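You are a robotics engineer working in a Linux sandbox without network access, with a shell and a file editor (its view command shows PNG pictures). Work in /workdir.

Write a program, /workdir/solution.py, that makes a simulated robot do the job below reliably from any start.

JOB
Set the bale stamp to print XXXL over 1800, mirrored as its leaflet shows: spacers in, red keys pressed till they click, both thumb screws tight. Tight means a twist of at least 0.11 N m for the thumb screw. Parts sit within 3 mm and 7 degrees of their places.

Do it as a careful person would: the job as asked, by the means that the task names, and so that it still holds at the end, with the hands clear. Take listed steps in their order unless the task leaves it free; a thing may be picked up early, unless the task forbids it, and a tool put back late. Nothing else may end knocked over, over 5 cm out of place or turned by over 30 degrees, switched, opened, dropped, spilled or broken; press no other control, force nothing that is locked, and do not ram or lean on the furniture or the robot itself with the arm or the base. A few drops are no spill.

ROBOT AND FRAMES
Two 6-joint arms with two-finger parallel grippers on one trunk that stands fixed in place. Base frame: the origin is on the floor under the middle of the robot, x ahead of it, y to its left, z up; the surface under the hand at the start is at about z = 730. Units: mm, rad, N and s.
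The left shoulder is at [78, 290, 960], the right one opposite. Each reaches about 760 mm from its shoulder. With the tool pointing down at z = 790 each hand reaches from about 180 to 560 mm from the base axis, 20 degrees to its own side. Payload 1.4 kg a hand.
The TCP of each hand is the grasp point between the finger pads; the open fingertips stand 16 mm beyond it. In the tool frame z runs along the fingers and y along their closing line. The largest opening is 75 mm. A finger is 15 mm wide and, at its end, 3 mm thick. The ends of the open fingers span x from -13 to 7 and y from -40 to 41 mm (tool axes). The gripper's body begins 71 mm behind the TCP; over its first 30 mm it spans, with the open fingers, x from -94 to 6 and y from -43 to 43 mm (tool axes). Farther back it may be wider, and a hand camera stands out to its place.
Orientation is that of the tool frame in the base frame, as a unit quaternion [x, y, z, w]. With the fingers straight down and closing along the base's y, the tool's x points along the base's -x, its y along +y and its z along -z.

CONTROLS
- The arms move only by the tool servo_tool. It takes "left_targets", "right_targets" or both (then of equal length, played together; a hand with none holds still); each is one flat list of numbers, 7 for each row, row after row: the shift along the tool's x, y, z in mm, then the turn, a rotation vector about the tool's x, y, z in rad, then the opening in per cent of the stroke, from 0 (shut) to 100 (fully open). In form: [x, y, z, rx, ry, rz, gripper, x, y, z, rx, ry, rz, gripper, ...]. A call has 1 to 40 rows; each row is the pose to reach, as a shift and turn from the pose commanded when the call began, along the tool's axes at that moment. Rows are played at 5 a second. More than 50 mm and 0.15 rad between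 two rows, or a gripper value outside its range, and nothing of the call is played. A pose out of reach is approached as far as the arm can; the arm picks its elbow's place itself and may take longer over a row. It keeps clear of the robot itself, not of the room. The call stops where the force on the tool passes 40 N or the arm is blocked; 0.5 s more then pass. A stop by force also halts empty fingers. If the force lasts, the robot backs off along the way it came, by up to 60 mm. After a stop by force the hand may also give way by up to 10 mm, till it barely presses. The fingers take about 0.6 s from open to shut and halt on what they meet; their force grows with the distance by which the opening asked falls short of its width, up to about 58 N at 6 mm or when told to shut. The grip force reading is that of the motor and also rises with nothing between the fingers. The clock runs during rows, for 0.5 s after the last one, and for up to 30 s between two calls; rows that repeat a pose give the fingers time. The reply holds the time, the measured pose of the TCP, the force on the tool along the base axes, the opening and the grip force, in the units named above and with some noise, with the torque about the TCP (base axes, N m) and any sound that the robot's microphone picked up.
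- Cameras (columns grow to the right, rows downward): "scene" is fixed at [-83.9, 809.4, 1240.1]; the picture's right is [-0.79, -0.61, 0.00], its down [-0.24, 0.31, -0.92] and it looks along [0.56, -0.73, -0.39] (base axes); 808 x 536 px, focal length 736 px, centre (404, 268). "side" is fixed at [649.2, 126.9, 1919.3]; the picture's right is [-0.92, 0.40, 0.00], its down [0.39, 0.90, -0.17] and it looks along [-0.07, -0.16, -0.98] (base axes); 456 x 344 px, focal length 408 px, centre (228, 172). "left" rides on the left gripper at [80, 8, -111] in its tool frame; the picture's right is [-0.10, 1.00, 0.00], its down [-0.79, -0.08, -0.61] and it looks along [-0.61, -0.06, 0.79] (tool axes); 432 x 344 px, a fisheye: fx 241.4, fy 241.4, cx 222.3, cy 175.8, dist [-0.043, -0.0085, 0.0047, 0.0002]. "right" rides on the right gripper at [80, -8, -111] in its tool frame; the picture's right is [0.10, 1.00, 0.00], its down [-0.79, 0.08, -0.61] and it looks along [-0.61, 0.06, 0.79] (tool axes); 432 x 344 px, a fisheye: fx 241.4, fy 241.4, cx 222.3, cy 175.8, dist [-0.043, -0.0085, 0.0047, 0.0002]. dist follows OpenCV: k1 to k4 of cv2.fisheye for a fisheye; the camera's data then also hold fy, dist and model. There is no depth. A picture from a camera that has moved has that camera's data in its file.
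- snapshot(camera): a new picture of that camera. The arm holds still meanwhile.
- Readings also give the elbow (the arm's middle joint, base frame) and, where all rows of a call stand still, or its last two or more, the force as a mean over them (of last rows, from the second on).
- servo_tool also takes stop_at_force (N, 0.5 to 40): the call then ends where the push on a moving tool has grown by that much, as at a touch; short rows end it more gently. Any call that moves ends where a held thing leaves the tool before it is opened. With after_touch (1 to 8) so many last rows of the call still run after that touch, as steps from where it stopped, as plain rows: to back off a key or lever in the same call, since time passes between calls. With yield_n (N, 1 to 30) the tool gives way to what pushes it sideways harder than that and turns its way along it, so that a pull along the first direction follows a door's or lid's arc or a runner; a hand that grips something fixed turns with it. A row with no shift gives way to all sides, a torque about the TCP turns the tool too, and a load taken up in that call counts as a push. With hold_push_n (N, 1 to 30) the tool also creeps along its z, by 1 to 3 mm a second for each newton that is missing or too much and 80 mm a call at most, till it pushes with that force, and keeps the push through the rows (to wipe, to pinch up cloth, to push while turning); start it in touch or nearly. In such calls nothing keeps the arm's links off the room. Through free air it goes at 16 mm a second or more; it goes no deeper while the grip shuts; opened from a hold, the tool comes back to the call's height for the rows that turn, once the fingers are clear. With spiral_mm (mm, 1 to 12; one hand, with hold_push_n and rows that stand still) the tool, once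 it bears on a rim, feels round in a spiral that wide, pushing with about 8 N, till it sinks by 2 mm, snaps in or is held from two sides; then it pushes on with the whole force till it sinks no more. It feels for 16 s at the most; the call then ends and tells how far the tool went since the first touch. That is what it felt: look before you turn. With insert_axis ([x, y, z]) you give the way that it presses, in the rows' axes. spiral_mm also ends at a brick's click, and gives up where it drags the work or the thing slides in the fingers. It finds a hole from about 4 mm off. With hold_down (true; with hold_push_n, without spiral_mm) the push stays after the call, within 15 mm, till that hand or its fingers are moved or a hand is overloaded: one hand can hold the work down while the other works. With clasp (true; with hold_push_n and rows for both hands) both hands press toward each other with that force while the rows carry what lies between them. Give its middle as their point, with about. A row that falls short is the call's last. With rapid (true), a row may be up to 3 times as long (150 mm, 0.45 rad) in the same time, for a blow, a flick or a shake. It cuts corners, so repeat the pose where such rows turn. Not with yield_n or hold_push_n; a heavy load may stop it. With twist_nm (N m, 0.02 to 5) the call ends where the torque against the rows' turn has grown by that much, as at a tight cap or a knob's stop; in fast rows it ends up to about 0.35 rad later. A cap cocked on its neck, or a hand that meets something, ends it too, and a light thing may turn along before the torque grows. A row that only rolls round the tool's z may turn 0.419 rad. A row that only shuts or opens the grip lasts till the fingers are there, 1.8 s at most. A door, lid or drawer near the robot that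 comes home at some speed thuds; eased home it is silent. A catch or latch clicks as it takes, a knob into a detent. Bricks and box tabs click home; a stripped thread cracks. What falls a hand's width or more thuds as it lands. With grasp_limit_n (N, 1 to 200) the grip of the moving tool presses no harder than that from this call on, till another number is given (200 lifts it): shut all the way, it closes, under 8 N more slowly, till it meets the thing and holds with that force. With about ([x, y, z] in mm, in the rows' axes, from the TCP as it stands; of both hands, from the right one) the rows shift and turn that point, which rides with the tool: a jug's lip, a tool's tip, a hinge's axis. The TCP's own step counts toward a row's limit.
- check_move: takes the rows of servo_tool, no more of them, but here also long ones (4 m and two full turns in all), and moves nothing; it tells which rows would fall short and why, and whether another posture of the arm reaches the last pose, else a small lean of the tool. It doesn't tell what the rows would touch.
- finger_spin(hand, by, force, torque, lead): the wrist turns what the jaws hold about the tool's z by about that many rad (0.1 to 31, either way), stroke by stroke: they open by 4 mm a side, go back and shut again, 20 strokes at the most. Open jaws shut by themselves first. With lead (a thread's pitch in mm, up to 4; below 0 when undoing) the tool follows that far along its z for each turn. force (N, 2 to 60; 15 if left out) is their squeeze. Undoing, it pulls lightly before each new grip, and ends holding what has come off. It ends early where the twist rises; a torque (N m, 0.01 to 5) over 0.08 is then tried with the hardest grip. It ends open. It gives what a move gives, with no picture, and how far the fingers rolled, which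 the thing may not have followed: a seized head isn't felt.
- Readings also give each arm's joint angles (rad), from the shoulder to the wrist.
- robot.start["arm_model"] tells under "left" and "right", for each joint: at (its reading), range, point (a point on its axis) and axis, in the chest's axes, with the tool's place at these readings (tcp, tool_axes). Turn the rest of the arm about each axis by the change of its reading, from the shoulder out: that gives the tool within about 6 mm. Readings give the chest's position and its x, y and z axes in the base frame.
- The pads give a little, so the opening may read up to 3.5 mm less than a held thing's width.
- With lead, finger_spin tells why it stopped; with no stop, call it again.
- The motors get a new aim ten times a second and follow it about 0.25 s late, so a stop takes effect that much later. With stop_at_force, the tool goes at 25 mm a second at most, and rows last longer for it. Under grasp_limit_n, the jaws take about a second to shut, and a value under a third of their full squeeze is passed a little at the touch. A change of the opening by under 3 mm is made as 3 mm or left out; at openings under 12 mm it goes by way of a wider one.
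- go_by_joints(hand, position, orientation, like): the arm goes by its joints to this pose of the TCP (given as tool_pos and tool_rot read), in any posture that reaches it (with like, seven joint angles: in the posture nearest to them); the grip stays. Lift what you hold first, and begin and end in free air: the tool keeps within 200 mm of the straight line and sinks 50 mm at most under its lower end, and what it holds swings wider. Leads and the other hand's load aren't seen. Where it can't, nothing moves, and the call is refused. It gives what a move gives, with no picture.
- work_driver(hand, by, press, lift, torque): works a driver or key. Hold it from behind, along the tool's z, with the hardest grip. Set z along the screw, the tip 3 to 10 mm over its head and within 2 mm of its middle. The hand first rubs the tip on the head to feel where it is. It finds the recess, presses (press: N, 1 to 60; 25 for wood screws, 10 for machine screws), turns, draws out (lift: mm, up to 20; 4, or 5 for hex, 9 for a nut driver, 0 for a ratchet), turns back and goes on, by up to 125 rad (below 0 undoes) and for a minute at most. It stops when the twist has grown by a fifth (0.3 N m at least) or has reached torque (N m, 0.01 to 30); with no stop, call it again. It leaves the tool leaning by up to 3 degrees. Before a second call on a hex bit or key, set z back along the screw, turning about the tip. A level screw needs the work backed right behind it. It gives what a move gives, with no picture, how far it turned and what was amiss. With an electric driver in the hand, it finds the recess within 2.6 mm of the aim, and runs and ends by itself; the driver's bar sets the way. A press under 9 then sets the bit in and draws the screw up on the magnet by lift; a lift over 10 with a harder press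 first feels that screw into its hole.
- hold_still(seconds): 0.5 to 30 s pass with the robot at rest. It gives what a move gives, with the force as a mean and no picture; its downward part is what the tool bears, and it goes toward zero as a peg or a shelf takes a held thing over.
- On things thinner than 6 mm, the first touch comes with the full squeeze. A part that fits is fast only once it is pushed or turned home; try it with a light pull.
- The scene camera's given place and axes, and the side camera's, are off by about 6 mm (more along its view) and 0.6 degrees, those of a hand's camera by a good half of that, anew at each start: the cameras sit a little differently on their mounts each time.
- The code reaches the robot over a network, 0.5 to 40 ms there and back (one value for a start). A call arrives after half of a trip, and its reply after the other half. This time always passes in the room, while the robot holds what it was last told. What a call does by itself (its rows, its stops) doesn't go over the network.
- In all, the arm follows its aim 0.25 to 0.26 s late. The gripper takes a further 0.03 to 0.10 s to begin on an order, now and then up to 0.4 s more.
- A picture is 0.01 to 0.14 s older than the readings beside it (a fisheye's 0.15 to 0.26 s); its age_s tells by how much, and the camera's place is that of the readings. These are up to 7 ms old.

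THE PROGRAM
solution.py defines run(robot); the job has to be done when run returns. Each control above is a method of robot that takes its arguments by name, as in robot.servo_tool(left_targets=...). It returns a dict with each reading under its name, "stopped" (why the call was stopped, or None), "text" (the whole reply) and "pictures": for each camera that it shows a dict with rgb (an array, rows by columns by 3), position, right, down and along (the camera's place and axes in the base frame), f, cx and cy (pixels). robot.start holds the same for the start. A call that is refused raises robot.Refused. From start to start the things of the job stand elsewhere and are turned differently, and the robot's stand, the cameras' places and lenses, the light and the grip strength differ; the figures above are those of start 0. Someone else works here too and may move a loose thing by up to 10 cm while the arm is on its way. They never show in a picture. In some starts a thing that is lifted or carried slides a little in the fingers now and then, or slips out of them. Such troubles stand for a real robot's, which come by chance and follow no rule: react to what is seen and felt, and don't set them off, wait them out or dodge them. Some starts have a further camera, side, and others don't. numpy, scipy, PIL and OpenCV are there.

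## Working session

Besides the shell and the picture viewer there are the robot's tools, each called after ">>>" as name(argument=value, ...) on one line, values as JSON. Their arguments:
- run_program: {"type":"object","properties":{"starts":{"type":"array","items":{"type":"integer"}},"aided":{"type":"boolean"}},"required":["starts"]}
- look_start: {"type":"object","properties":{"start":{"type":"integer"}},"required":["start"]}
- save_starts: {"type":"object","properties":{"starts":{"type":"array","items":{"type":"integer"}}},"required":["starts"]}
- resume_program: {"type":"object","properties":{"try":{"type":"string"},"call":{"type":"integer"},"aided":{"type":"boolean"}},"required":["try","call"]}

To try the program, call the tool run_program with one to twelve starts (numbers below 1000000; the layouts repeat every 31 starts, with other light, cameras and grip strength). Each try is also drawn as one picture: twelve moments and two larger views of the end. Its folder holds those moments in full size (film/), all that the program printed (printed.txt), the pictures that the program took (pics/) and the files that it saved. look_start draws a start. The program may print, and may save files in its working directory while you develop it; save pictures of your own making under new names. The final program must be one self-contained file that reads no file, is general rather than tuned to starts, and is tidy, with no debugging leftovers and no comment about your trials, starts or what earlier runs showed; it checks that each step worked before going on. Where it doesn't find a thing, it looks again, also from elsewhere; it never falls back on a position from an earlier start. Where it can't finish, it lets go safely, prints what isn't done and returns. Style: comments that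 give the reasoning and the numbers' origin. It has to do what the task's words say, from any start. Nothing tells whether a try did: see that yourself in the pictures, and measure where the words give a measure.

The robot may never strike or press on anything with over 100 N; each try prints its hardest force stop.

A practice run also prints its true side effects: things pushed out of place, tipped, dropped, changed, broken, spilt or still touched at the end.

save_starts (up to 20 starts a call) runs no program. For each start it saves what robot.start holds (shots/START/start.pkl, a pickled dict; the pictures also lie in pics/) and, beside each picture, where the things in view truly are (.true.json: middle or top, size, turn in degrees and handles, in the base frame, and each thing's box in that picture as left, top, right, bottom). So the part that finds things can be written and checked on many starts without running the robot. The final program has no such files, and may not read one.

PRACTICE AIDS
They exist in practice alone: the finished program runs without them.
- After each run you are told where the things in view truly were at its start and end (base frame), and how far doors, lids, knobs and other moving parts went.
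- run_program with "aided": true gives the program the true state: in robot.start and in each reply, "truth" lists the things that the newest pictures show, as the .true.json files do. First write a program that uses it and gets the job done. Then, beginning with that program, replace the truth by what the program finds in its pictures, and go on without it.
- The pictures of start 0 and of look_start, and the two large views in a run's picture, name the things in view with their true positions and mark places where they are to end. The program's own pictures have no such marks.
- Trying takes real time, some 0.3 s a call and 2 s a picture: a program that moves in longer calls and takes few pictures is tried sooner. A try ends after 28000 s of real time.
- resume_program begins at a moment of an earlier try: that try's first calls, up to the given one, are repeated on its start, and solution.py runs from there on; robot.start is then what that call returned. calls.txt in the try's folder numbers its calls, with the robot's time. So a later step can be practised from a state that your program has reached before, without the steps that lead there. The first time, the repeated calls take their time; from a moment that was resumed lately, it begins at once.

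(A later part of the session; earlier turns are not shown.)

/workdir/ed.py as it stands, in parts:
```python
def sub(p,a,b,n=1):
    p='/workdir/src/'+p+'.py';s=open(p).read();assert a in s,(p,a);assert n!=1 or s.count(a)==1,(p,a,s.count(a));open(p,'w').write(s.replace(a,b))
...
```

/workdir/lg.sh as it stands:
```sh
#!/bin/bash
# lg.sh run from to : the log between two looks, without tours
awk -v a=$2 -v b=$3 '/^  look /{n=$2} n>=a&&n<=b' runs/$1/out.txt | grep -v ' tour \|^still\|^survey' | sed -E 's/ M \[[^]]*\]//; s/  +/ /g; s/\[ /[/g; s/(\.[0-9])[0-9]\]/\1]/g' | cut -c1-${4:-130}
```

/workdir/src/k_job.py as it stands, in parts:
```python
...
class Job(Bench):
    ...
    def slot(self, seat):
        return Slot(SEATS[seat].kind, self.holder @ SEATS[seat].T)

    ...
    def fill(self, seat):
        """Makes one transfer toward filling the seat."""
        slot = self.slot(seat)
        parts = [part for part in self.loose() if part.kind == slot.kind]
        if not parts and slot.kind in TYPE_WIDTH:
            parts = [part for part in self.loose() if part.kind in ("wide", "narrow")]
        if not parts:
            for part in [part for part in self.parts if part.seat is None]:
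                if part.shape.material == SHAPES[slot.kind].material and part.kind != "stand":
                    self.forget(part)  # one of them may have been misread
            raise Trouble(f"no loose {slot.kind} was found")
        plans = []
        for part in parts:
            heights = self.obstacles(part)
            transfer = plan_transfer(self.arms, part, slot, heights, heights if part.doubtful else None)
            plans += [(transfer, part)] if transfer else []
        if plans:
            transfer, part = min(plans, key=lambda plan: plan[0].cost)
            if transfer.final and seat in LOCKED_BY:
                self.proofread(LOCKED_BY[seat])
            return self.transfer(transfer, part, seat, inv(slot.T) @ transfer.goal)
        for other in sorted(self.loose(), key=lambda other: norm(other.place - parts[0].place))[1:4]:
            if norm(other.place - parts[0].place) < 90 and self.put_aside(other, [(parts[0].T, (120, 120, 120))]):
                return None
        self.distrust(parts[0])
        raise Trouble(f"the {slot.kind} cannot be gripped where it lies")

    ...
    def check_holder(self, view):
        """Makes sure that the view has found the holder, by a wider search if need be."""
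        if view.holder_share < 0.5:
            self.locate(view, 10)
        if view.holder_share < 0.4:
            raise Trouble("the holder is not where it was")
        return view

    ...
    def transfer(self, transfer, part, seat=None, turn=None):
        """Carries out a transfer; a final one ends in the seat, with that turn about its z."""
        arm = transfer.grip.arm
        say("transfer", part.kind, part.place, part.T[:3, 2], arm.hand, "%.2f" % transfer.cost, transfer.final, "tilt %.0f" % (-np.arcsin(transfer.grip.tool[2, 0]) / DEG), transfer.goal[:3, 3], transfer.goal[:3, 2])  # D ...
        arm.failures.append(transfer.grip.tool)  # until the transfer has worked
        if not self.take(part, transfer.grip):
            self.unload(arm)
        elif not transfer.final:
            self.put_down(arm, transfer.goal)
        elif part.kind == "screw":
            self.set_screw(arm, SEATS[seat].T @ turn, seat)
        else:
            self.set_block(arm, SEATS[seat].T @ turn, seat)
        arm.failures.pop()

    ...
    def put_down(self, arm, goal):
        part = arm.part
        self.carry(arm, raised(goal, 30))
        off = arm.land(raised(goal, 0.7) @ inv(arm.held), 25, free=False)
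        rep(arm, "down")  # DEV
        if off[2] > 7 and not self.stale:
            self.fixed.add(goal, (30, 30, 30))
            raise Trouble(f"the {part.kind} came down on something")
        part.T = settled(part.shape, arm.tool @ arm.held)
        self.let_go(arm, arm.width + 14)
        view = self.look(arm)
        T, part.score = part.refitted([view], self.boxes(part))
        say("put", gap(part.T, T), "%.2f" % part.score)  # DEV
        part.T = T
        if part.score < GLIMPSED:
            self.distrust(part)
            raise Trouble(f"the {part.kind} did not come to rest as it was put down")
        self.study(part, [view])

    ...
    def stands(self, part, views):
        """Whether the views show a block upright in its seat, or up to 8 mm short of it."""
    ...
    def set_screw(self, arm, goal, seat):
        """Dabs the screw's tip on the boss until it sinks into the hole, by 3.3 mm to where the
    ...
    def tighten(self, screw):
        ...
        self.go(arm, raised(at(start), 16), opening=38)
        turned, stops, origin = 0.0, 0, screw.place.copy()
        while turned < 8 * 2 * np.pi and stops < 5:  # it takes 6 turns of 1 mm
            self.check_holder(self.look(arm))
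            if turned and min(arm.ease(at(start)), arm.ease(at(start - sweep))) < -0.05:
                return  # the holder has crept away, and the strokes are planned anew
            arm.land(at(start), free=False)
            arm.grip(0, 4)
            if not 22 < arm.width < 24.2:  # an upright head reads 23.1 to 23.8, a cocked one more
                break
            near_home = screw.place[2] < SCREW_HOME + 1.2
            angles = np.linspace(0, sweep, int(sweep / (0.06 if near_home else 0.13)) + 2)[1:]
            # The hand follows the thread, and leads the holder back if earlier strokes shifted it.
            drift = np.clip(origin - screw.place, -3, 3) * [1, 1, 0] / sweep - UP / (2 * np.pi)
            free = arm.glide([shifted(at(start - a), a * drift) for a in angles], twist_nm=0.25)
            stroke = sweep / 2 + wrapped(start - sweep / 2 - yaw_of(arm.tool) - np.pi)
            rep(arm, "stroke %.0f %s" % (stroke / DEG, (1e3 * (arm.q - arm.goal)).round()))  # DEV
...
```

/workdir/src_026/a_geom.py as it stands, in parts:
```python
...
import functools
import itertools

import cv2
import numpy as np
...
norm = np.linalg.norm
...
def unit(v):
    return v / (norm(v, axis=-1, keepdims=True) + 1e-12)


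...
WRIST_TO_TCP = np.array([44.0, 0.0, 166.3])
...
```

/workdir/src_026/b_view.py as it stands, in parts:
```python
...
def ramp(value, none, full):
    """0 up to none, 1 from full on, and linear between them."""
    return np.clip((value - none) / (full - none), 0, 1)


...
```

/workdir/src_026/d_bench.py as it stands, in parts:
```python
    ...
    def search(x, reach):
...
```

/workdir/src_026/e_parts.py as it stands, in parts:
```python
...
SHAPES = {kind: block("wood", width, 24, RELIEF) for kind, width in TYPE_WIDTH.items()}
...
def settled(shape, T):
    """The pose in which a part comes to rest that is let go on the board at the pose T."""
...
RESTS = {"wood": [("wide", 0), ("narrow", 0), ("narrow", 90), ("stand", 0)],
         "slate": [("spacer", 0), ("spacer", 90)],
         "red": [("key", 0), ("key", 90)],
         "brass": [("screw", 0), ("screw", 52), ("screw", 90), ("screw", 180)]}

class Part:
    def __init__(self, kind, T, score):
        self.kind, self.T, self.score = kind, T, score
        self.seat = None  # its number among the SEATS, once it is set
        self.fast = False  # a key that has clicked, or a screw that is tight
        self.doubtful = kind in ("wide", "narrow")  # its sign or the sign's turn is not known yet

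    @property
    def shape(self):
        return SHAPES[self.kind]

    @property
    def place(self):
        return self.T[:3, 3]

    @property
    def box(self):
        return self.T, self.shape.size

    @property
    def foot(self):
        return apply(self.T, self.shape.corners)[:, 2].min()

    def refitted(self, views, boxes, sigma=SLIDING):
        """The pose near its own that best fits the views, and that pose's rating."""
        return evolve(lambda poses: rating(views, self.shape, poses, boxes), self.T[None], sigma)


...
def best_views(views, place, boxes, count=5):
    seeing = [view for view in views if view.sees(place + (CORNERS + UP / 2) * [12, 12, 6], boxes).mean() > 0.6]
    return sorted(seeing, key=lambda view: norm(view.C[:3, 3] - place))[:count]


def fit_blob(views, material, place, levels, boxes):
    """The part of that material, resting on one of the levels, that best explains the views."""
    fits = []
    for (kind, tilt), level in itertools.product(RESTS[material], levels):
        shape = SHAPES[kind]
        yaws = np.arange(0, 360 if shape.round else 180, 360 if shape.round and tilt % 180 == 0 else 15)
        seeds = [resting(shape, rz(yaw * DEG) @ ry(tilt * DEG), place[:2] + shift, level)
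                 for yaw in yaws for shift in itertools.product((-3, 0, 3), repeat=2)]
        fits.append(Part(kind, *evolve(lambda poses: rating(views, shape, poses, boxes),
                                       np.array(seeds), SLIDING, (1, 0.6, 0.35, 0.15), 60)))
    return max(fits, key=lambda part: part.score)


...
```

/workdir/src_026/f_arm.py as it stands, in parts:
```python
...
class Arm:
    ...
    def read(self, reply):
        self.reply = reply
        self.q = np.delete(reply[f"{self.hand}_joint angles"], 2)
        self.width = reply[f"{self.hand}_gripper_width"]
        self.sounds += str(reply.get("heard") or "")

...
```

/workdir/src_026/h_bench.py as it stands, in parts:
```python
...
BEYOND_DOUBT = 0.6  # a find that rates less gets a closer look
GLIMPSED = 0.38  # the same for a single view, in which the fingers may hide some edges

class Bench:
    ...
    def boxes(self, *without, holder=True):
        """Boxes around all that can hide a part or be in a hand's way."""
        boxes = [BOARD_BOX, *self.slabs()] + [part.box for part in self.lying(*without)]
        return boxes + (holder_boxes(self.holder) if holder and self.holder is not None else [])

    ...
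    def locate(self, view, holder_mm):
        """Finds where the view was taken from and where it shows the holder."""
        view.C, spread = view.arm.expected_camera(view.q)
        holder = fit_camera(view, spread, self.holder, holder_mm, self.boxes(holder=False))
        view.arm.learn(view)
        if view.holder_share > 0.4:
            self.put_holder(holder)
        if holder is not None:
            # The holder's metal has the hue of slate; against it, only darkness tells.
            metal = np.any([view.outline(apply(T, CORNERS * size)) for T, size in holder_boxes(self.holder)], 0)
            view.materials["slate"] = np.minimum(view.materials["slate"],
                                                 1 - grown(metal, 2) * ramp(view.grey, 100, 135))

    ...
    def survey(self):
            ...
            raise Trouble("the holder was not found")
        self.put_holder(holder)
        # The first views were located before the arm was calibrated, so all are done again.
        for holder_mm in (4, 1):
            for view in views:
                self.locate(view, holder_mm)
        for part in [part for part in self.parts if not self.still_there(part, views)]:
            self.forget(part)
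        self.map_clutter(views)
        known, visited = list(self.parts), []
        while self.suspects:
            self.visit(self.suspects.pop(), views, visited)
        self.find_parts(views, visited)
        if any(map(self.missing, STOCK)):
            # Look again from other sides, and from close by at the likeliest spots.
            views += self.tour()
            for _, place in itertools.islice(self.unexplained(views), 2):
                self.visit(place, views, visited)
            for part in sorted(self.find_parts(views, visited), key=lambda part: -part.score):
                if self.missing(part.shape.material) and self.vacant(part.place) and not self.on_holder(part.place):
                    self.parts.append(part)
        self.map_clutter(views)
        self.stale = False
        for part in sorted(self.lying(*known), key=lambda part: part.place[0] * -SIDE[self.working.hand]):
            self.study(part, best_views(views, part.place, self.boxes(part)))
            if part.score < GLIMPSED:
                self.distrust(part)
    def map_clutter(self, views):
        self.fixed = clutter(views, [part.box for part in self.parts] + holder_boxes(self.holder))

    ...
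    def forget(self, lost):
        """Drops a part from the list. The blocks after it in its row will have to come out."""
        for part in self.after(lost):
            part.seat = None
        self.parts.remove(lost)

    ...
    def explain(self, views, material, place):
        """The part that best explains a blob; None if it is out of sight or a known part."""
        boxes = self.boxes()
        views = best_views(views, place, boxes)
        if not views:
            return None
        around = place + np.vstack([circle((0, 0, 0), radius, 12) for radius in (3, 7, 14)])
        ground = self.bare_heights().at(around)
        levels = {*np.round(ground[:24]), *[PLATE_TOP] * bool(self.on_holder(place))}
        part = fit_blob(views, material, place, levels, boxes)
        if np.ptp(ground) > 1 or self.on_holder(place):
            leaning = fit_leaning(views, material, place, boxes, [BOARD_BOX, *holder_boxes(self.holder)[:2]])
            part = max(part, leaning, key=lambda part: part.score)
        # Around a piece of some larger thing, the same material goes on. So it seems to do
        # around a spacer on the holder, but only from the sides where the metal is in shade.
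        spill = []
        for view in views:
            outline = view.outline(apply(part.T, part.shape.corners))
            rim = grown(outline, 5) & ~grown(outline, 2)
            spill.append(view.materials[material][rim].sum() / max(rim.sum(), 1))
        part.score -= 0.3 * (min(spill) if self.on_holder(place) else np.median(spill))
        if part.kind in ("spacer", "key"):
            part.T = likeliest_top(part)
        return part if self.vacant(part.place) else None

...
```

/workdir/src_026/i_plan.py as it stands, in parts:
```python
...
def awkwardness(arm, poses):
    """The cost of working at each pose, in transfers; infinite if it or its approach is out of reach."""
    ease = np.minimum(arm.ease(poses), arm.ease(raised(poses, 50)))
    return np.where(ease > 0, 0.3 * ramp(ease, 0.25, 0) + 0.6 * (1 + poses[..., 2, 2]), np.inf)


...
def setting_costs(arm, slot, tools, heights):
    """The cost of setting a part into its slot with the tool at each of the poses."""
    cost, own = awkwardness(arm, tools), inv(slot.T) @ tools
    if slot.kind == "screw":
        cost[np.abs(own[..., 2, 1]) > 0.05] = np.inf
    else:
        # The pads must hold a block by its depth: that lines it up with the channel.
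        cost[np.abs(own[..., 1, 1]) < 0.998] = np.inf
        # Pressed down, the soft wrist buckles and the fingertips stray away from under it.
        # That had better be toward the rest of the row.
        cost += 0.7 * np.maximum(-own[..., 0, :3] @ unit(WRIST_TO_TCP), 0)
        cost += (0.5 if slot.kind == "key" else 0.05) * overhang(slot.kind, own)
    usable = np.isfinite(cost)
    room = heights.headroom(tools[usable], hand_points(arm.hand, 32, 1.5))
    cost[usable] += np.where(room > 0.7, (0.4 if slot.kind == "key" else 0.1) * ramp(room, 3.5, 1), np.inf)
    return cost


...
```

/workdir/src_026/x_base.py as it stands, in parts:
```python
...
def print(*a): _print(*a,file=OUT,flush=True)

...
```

View /workdir/v/a.png

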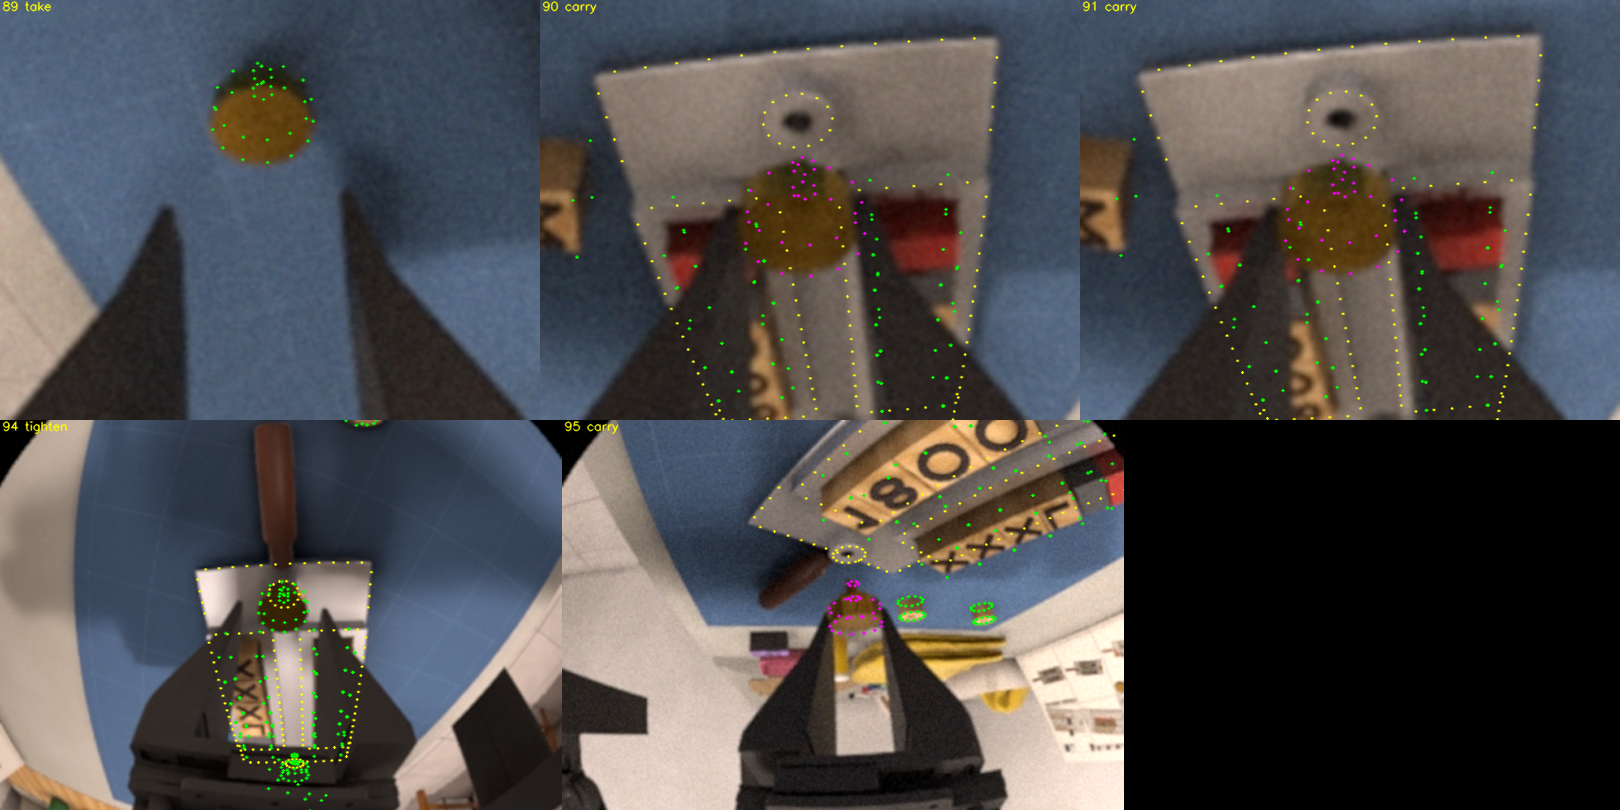

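```bash
cd /workdir && cat > t43.py <<'EOF'
from dev import *
import re
for run in sorted(glob.glob('runs/02[56]*')):
    txt=open(run+'/out.txt').read().split('step at call');o=[]
    for s in txt:
        m=re.search(r'transfer screw.*(left|right) (\S+) True tilt (\S+)',s)
        if m:
            d=re.findall(r'screw in \[(.*?)\].*?F \[(.*?)\]',s)
            if d: o.append('%s t%s n%d %s F%.0f%s'%(m[1][0],m[3],len(d),np.array(d[-1][0].split(),float).round(1),float(d[-1][1].split(',')[2]),' TR'*('TROUBLE' in s)))
    print(run[9:],' | '.join(o))
EOF
python t43.py; ./lg.sh 026_start44 88 160 120 | grep -v '^ land\|look.*tighten\|^step' | sed 's/; the commanded.*//' | cut -c1-110 | awk '/stroke/{printf "s%s,w%s ",$2,$NF;next}{print}'
```

```text
start31 r t-12 n1 [-0.2 -0.9  0.7] F-0 | r t12 n10 [ 0.4 -1.   1.6] F6
start35 l t-12 n1 [-0.3  0.3  1.5] F5 | r t0 n1 [ 0.4 -1.2  1.6] F4
start37 
start38 r t25 n2 [-0.9 -0.4  1.3] F3 | r t50 n1 [ 0.   0.2 -0.5] F-0
start40 r t-12 n1 [1.  0.7 1.1] F3 | r t-12 n1 [ 0.2 -0.2  2.1] F4
start42 l t12 n14 [-0.7 -0.6  1.5] F4 | r t25 n2 [ 0.5 -0.1  1.8] F3
start47 r t-12 n1 [0.9 0.5 1.4] F2
start48 
start52 r t-12 n2 [-0.4 -0.2  0.7] F5 | r t38 n1 [0.4 0.5 2.4] F4
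start54 r t12 n3 [ 1.2 -1.3  0.3] F2 | r t-12 n3 [-1.3 -0.1  2.1] F1
start32 r t-12 n1 [ 1.  -0.1 -0.3] F1 | r t38 n1 [-0.1 -0.4  1.4] F5
start34 l t12 n1 [ 0.6 -0.1  2.1] F2 | r t12 n1 [ 0.  -1.   1.7] F-0
start36 
start39 r t12 n3 [ 0.2 -0.7  0.8] F8 | r t-12 n1 [0.2 0.8 1.5] F1
start41 l t-12 n1 [-0.7 -0.8  0.3] F4 | r t-12 n1 [0.4 0.6 1.5] F5
start44 l t38 n1 [ 0.  -0.9  1.4] F6 | l t38 n4 [-0.2  0.2  3.3] F7 | r t50 n1 [-0.4  0.1  2.9] F1 TR | r t50 n1 [0.6 0.1 2.2] F2
start45 l t-12 n1 [ 0.1 -0.3  1.7] F3 | r t12 n1 [0.4 0.7 1.8] F0
start50 l t-12 n1 [-0.3 -0.3  2.1] F6 | r t12 n2 [-0.4 -0.6  2. ] F4
start55 l t25 n1 [ 0.5 -0.6  2.1] F8 | r t-12 n1 [ 0.8 -0.6  2.4] F5
start57 r t-12 n2 [0.7 0.2 0.8] F0 | r t38 n1 [-0.7 -1.8  1.6] F9
start58 l t12 n15 [-1.6 -1.4  4.3] F11 TR | l t-12 n7 [ 0.  -0.4  1.1] F-0 | r t12 n1 [1.1 0.9 2.1] F1
start60 l t12 n1 [ 0.7 -0.6  1.3] F5 | r t12 n3 [ 0.3 -0.8  1.7] F3
EVENT 1027.9 stopped in row 3 (left hand): the torque grew by the amount asked
s2,w23.6 tight after 6.00
transfer screw [364.75 -18.19 1. ] [0. 0. -1.] right 5.28 False tilt -25 [280. -25. 14.6] [-0.93 -0.25 -0.2]
 look 90 r take [-1.71 1.4 0.1] 0.68 0.00 [-1.74 62.14 -3.4 ] 
refit [-0.59 -0.39 0. 0. -0. -0.1 ] 0.66
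 shut r 1053.0 at [359.13 -18.78 10.3] F [0.3, 2.0, 3.9] w 23.6
 look 91 r carry [-0.06 -0.62 -0.0] 0.73 0.68 [0.89 62.17 -3.5] 
in hand [-1.25 0.46 0.7]
 down r 1063.1 at [287.96 -22.56 25.1] F [-0.4, -0.5, 1.5] w 23.6
 look 92 r put_down [0.71 -0. 0.3] 0.83 0.67 [-0.33 62.51 -3.5] 
put [0.14 7.05 0. 0. -0. -0.5] 0.30
TROUBLE the screw did not come to rest as it was put down 
 look 105 l visit [-0.63 -0.31 0.2] 0.84 0.00 [-1.55 61.59 -3.7 ] STALE
transfer screw [291.12 -10.25 8.8] [-0.71 -0.35 0.6] left 0.17 True tilt 38 [84.28 56.04 25.7 ] [0. 0. 1.]
 look 106 l take [0.57 0.75 1.7] 0.82 0.00 [-1.55 61.59 -3.7 ] 
refit [-1.19 0.42 0. -0. -0. 0.1] 0.75
 shut l 1179.8 at [280.29 -16.08 23.0] F [-1.3, 1.4, 0.3] w 25.0
 look 107 l carry [-0.03 -0.89 -0.4] 0.82 0.60 [-2.19 61.99 -3.4] 
in hand [0.00 0.48 0.4]
 screw in [-2.27 -1.76 3.8] l 1190.2 at [84.15 51.91 45.8] F [-2.8, -1.1, 8.4] w 25.0
 screw in [-2.88 -1.98 3.9] l 1192.8 at [83.55 51.69 45.9] F [-2.9, -0.2, 8.9] w 25.0
 screw in [-1.42 -1.19 3.8] l 1195.3 at [86. 51.36 45.8] F [-3.5, -0.4, 7.7] w 25.0
 screw in [-0.18 0.16 3.2] l 1197.8 at [85.25 54.95 45.3] F [-2.0, -1.3, 7.4] w 25.0
 look 108 l set_screw [0.36 -0.52 -0.1] 0.77 0.55 [-2.38 62.03 -3.5] 
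screw stands 0.74
tighten left 502.5 180.0
TROUBLE a screw did not get tight 
tighten left 502.5 180.0
TROUBLE a screw did not get tight 
 look 135 r visit [-0.9 -0.25 0.5] 0.62 0.74 [-1.79 62. -3.4] STALE
transfer screw [89.43 67.01 20.2 ] [0.59 0.81 0. ] left 4.42 False tilt 0 [140. 100. 12.2] [0.71 -0.71 0. ]
 look 136 l take [-0.5 0.59 0.3] 0.76 0.67 [-2.3 62.06 -3.5 ] 
refit [-0.17 0.2 0. -0. 0. -0.0] 0.58
 shut l 1451.0 at [93.61 73.83 37.7] F [-2.4, 1.0, 2.8] w 23.2
 look 137 l carry [0.66 -1.14 0.6] 0.81 0.64 [-2.43 62.25 -3.5] 
in hand [-0.50 0.48 0.5]
 down l 1461.5 at [147.32 94.16 33.2] F [0.1, 0.5, 0.5] w 23.2
 look 138 l put_down [0.43 -1.02 -0.2] 0.82 0.62 [-2.54 62.17 -3.5] 
put [0.19 1.34 0. 0. -0. 0.0] 0.55
transfer screw [141.66 101.41 12.2 ] [0.73 -0.68 0. ] right 0.63 True tilt 50 [83.3 56.89 25.7 ] [0. 0. 1.]
 look 139 r take [0.51 0.15 0.1 ] 0.55 0.70 [-0.78 62.12 -3.5 ] 
refit [0.01 2.42 0. -0. 0. -0.1] 0.55
 shut r 1484.7 at [151.2 91.75 21.8] F [-0.5, 0.1, 1.8] w 24.6
 look 140 r carry [0.49 1.28 0.1] 0.85 0.64 [-2. 62.01 -3.5] 
in hand [-0.75 0.50 0.5]
 screw in [-0.43 0.09 2.9] r 1495.3 at [92.7 61.41 42.4 ] F [-0.8, -0.3, 1.2] w 24.6
 look 141 r set_screw [0.44 1.01 -0.0] 0.85 0.66 [-2.15 62.12 -3.4] 
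screw stands 0.28
TROUBLE a screw did not stay in its hole 
 look 154 l visit [-0.08 -1.1 0.3] 0.71 0.70 [-2.23 61.96 -3.4] STALE
transfer screw [71.48 47.26 20.2 ] [-0.03 -1. 0. ] left 4.96 False tilt 50 [70. -25. 11.1] [-0.05 0.05 1. ]
 look 155 l take [0.68 1.12 1.9] 0.81 0.75 [-1.95 61.49 -3.4] 
refit [1.12 -0.51 0. 0. 0. -0.0] 0.63
 shut l 1619.1 at [71.05 28.32 39.2] F [-1.0, 1.8, 1.2] w 22.8
 look 156 l carry [1.02 -0.24 -0.0] 0.76 0.73 [-2.04 61.94 -3.4] 
in hand [-0.25 0.72 0.7]
 down l 1630.4 at [83.18 -37.65 31.9] F [-0.3, 0.2, 0.0] w 22.8
 look 157 l put_down [0.68 -0.3 -0.0] 0.84 0.75 [-2.11 61.94 -3.5] 
put [0.16 -0.92 0. 0. -0. -0.2] 0.77
transfer screw [70.7 -25.91 11. ] [-0. 0. 1.] left 0.04 True tilt -12 [83.73 56.68 25.7 ] [0. 0. 1.]
 look 158 l take [-0.76 1.35 0.5] 0.68 0.36 [-2.11 61.94 -3.5] 
refit [-0.11 0.47 0. -0. -0. -0.0] 0.60
 shut l 1652.6 at [69.06 -22.21 29.6] F [0.0, 1.1, 1.3] w 23.8
EVENT 1655.1 stopped in row 11 (left hand): the held thing left the tool
TROUBLE a part slipped out of the fingers 
gone? screw [70.59 -25.44 11. ] 0.0 1.0
```

```bash
cd /workdir && cat > e1.py <<'EOF'
from ed import *
# stands
sub('e_parts','''def fit_blob(views, material, place, levels, boxes):
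    """The part of that material, resting on one of the levels, that best explains the views."""''','''def fit_blob(views, rests, place, levels, boxes):
    """The part, in one of the rests and on one of the levels, that best explains the views."""''')
sub('e_parts','itertools.product(RESTS[material], levels)','itertools.product(rests, levels)')
sub('h_bench','fit_blob(views, material, place, levels, boxes)','fit_blob(views, RESTS[material], place, levels, boxes)')
sub('h_bench','''        self.map_clutter(views)
        self.stale = False
''','''        # From afar a type may look round, but there are only two stands.
        for part in sorted((part for part in self.parts if part.kind == "stand"), key=BY_SCORE)[:-2]:
            self.parts.remove(part)
            self.parts.append(fit_blob(best_views(views, part.place, self.boxes()), RESTS["wood"][:-1],
                                       part.place, [part.foot], self.boxes()))
        self.map_clutter(views)
        self.stale = False
''')
sub('h_bench','key=lambda part: -part.score','key=BY_SCORE, reverse=True')
sub('h_bench','key=lambda part: part.score','key=BY_SCORE',0)
sub('e_parts','key=lambda part: part.score','key=BY_SCORE',0)
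sub('e_parts','''

class Part:''','''
BY_SCORE = operator.attrgetter("score")


class Part:''')
sub('a_geom','import itertools\n','import itertools\nimport operator\n')
sub('k_job','''            for part in [part for part in self.parts if part.seat is None]:
                if part.shape.material == SHAPES[slot.kind].material and part.kind != "stand":
                    self.forget(part)  # one of them may have been misread
''','''            alike = [part for part in self.parts
                     if part.seat is None and part.shape.material == SHAPES[slot.kind].material]
            for rank, part in enumerate(sorted(alike, key=BY_SCORE)):  # one of them may have been misread
                (self.distrust if rank < 3 else self.forget)(part)
''')
# holder threshold
sub('h_bench','if view.holder_share > 0.4:','if view.holder_share > HOLDER_FOUND:')
sub('h_bench','GLIMPSED = ','HOLDER_FOUND = 0.32  # a true fit matches over 0.37 of the holder\'s edges, a false one under 0.26\nGLIMPSED = ')
sub('k_job','if view.holder_share < 0.4:','if view.holder_share <= HOLDER_FOUND:')
# reach
sub('i_plan','''    return np.where(ease > 0, 0.3 * ramp(ease, 0.25, 0) + 0.6 * (1 + poses[..., 2, 2]), np.inf)''',
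'''    strain = np.interp(ease, (0, 0.1, 0.25), (0.7, 0.18, 0), left=np.inf)
    return strain + 0.6 * (1 + poses[..., 2, 2])''')
# screw
sub('i_plan','''    if slot.kind == "screw":
        cost[np.abs(own[..., 2, 1]) > 0.05] = np.inf
''','''    # Pressed down, the soft wrist buckles and the fingertips stray away from under it.
    stray = own[..., :2, :3] @ unit(WRIST_TO_TCP)
    if slot.kind == "screw":
        cost[np.abs(own[..., 2, 1]) > 0.05] = np.inf
        cost += 0.5 * norm(stray, axis=-1)
''')
sub('i_plan','''        # Pressed down, the soft wrist buckles and the fingertips stray away from under it.
        # That had better be toward the rest of the row.
        cost += 0.7 * np.maximum(-own[..., 0, :3] @ unit(WRIST_TO_TCP), 0)
''','''        cost += 0.7 * np.maximum(-stray[..., 0], 0)  # toward the rest of the row it does no harm
''')
sub('k_job','LEVER = ','COCKED = 24.2  # a screw\'s head reads 23.1 to 23.8 mm when it sits square between the pads\nLEVER = ')
sub('k_job','''if not 22 < arm.width < 24.2:  # an upright head reads 23.1 to 23.8, a cocked one more''','if not 22 < arm.width < COCKED:')
sub('k_job','''        elif part.kind == "screw":
            self.set_screw(''','''        elif part.kind == "screw" and arm.width > COCKED:
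            return self.release(arm)  # it would not stand in its hole, so it is gripped anew
        elif part.kind == "screw":
            self.set_screw(''')
sub('k_job','''        part.T = settled(part.shape, arm.tool @ arm.held)
        self.let_go''','''        part.T = settled(part.shape, arm.tool @ arm.held)
        self.release(arm)

    def release(self, arm):
        """Lets go of a loose part and sees how it has come to rest."""
        part = arm.part
        self.let_go''')
sub('k_job','''            return self.release(arm)  # it would not stand in its hole, so it is gripped anew
''','''            self.release(arm)  # it would not stand in its hole, so it is gripped anew
            return
''')
EOF
python e1.py; ./mk.sh src/x_dev.py; python lint.py; sed -n '/^GLIMPSED/,+1p;/^BEYOND/,+1p' src/h_bench.py
```

```text
unused os
unused resume
BEYOND_DOUBT = 0.6  # a find that rates less gets a closer look
HOLDER_FOUND = 0.32  # a true fit matches over 0.37 of the holder's edges, a false one under 0.26
GLIMPSED = 0.38  # the same for a single view, in which the fingers may hide some edges
```

```bash
cd /workdir && ls && cat mk.sh && wc -l src/*.py && cat src/x_dev.py
```

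```text
boards.pkl
cal20.pkl
cal22.pkl
dev.py
dry.py
e1.py
ed.py
fit0.pkl
fit0.py
fit1.py
fit2.py
glyphs.pkl
inhand.py
kin0.py
lg.sh
lint.py
lv.py
mk.sh
mont.py
noughts.pkl
noughts2.pkl
np.pkl
out.txt
ov.py
pics
plansim.py
resurvey.py
rows.py
runs
shots
solution.py
src
src_022b
src_026
start0
t1.py
t10.py
t11.py
t12.py
t13.py
t14.py
t15.py
t16.py
t17.py
t18.py
t19.py
t2.py
t20.py
t21.py
t22.py
t23.py
t24.py
t25.py
t26.py
t27.py
t28.py
t29.py
t3.py
t30.py
t31.py
t32.py
t33.py
t34.py
t35.py
t36.py
t37.py
t38.py
t39.py
t4.py
t40.py
t41.py
t42.py
t43.py
t5.py
t6.py
t7.py
t8.py
t9.py
tb.sh
tr.py
tru.py
v
#!/bin/bash
# builds solution.py from the library and an experiment
cd /workdir; cat src/[a-w]_*.py "$@" > solution.py
   183 src/a_geom.py
   208 src/b_view.py
    82 src/c_hand.py
   148 src/d_bench.py
   361 src/e_parts.py
   229 src/f_arm.py
    70 src/g_room.py
   357 src/h_bench.py
   224 src/i_plan.py
    83 src/j_drag.py
   453 src/k_job.py
    22 src/x2.py
    17 src/x3.py
    18 src/x4.py
    18 src/x5.py
    11 src/x6.py
    13 src/x7.py
    84 src/x_base.py
    93 src/x_dev.py
    17 src/y.py
  2691 total
import pickle,time,traceback
np.set_printoptions(precision=2,suppress=True,linewidth=200)
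LOG=[];OUT=open('out.txt','w')
SH={'figure eight type':'8','figure nought type':'0','figure one type':'1','figure seven type':'7','letter l type':'L','letter m type':'M','letter x type':'X','locking key':'key','spacer block':'spacer','thumb screw':'screw'}
def say(*a):
    print(*a,file=OUT,flush=True)
    if a[0] in('TROUBLE','undone'): print(len(LOG),end=' ')
class S: calls=0
class Spy:
    def __init__(s,r): s.r=r
    def __getattr__(s,k): return getattr(s.r,k)
    def snapshot(s,camera):
        S.calls+=1;S.last=s.r.snapshot(camera=camera);return S.last
    def go_by_joints(s,**k):
        S.calls+=1;return s.r.go_by_joints(**k)
    def servo_tool(s,**k):
        S.calls+=1;r=s.r.servo_tool(**k)
        if r['stopped'] or r.get('heard'): say('EVENT',r['time_s'],r['stopped'],r.get('heard'))
        return r
def rep(A,tag):
    r=A.reply;h=A.hand
    say(' ',tag,h[0],r['time_s'],'at',A.tool[:3,3],'F',r[h+'_contact_force'],'M',r[h+'_ft_torque'],'w',A.width)
def peek(B,A):
    r=B.robot.snapshot(camera=A.hand)
    if not r.get('truth'): return
    s=[t for t in r['truth'] if t['name']=='thumb screw'];W=pose(np.round(B.board[:3,3]/5)*5,rz(np.round(yaw_of(B.board)/(45*DEG))*45*DEG))
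    if s: say('    peek',(A.tool@A.held)[:3,3],[(t['centre'],t['tilt']) for t in s if t['centre'][2]>762])
_look=Bench.look
def look(B,A,*a,**k):
    S.B=B;C=A.expected_camera(A.q)[0];v=_look(B,A,*a,**k);tag=[f.name for f in traceback.extract_stack()[:-1] if not f.name.startswith(('look','close_up'))][-1]
    LOG.append(dict(cam=A.hand,pic=S.last['pictures'][A.hand],q=A.q,width=A.width,truth=S.last.get('truth'),C=v.C,H=B.holder,tag=tag,mount=A.mount(),tool=A.tool,W=B.board,
        held=(A.part.kind,A.held.copy()) if A.part else None,parts=[(p.kind,p.T.copy(),p.seat) for p in B.lying()],slab=B.slabs()))
    say('  look',v.number,A.hand[0],tag,gap(C@inv(A.mount()),v.C@inv(A.mount()))[:3],'%.2f %.2f'%(v.board_share,v.holder_share),None if B.holder is None else gap(np.eye(4),B.holder)[[0,1,5]]*[1,1,1/DEG],'STALE'*int(B.stale and tag!='tour'))
    return v
Bench.look=look
_land=Arm.land
def land(A,T,height=12.0,way=None,free=True,**k):
    off=_land(A,T,height,way,free,**k);tag=[f.name for f in traceback.extract_stack()[:-1] if f.name!='go'][-1]
    if norm(off)>3: say('    land',A.hand[0],tag,'h%.0f'%height,'off',off.round(1),'lag',(1e3*(A.q-A.goal-A.lead)).round().astype(int),A.reply[A.hand+'_contact_force'],A.q)
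    return off
Arm.land=land
_survey=Bench.survey
def survey(B):
    _survey(B);say('survey',' '.join('%s%s(%.0f,%.0f)%.2f'%(p.kind,'' if p.T[2,2]>.9 else '^',*p.place[:2],p.score) for p in B.parts if p.seat is None),'seated',sorted(p.seat for p in B.parts if p.seat is not None))
Bench.survey=survey
import copy,os
_step=Job.step;STATES=[]
def step(B):
    for A in B.arms: A.reply={k:v for k,v in A.reply.items() if k!='pictures'}
    STATES.append((S.calls,copy.deepcopy(B.__dict__,{id(B.robot):0,id(B.fixed):B.fixed})));say('step at call',S.calls);return _step(B)
Job.step=step
def plain(o):
    if isinstance(o,(Arm,Part,HeightMap)): return ('@',type(o).__name__,plain(o.__dict__))
    if isinstance(o,dict): return {k:plain(v) for k,v in o.items() if k!='other'}
    if isinstance(o,list): return [plain(v) for v in o]
    return o
def revive(o,robot):
    if isinstance(o,tuple) and len(o)==3 and isinstance(o[0],str) and o[0]=='@':
        x=object.__new__(globals()[o[1]]);x.__dict__=revive(o[2],robot);return x
    if isinstance(o,dict): return {k:robot if k=='robot' else revive(v,robot) for k,v in o.items()}
    if isinstance(o,list): return [revive(v,robot) for v in o]
    return o
def resume(run,call):
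    def init(B,robot):
        B.__dict__=revive(dict(pickle.load(open(f'/workdir/runs/{run}/states.pkl','rb')))[call],robot);S.calls=call
        B.arms[1].other,B.arms[0].other=B.arms
        if B.working: B.working=[A for A in B.arms if A.hand==B.working.hand][0]
        for A in B.arms:
            if A.part: A.part=min(B.parts,key=lambda p:norm(p.T-A.part.T))
    Job.__init__=init
_run=run
def run(robot):
    t0=time.time()
    try: _run(Spy(robot))
    finally: pickle.dump([(c,plain(d)) for c,d in STATES],open('states.pkl','wb'));pickle.dump(LOG,open('log.pkl','wb'));print(round(time.time()-t0),round(time.process_time()))
def trace(names,z=62):
    _play=Arm.play
    def play(A,*a,**k):
        r=_play(A,*a,**k)
        if A.tool[2,3]<z and hasattr(S,'B'):
            s=A.robot.snapshot(camera=A.hand);h=[t for t in s['truth'] if 'holder' in t['name']]
            if h:
                H=pose(np.array(h[0]['centre'])*[1,1,0]+[0,0,740],rz(h[0]['yaw']*DEG))
                say('   T',traceback.extract_stack()[-2].name,(inv(S.B.holder)@A.tool)[:3,3].round(1),A.reply[A.hand+'_contact_force'],A.width,[(SH[t['name']],apply(inv(H),t['centre']).round(1).tolist(),t['tilt']) for t in s['truth'] if SH.get(t['name']) in names and t['centre'][2]>754])
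        return r
    Arm.play=play
def steps(n):
    global _run
    def _run(robot):
        job=Job(robot)
        for _ in range(n):
            try: job.step()
            except Trouble as t: say('TROUBLE',t);job.stale=True
```

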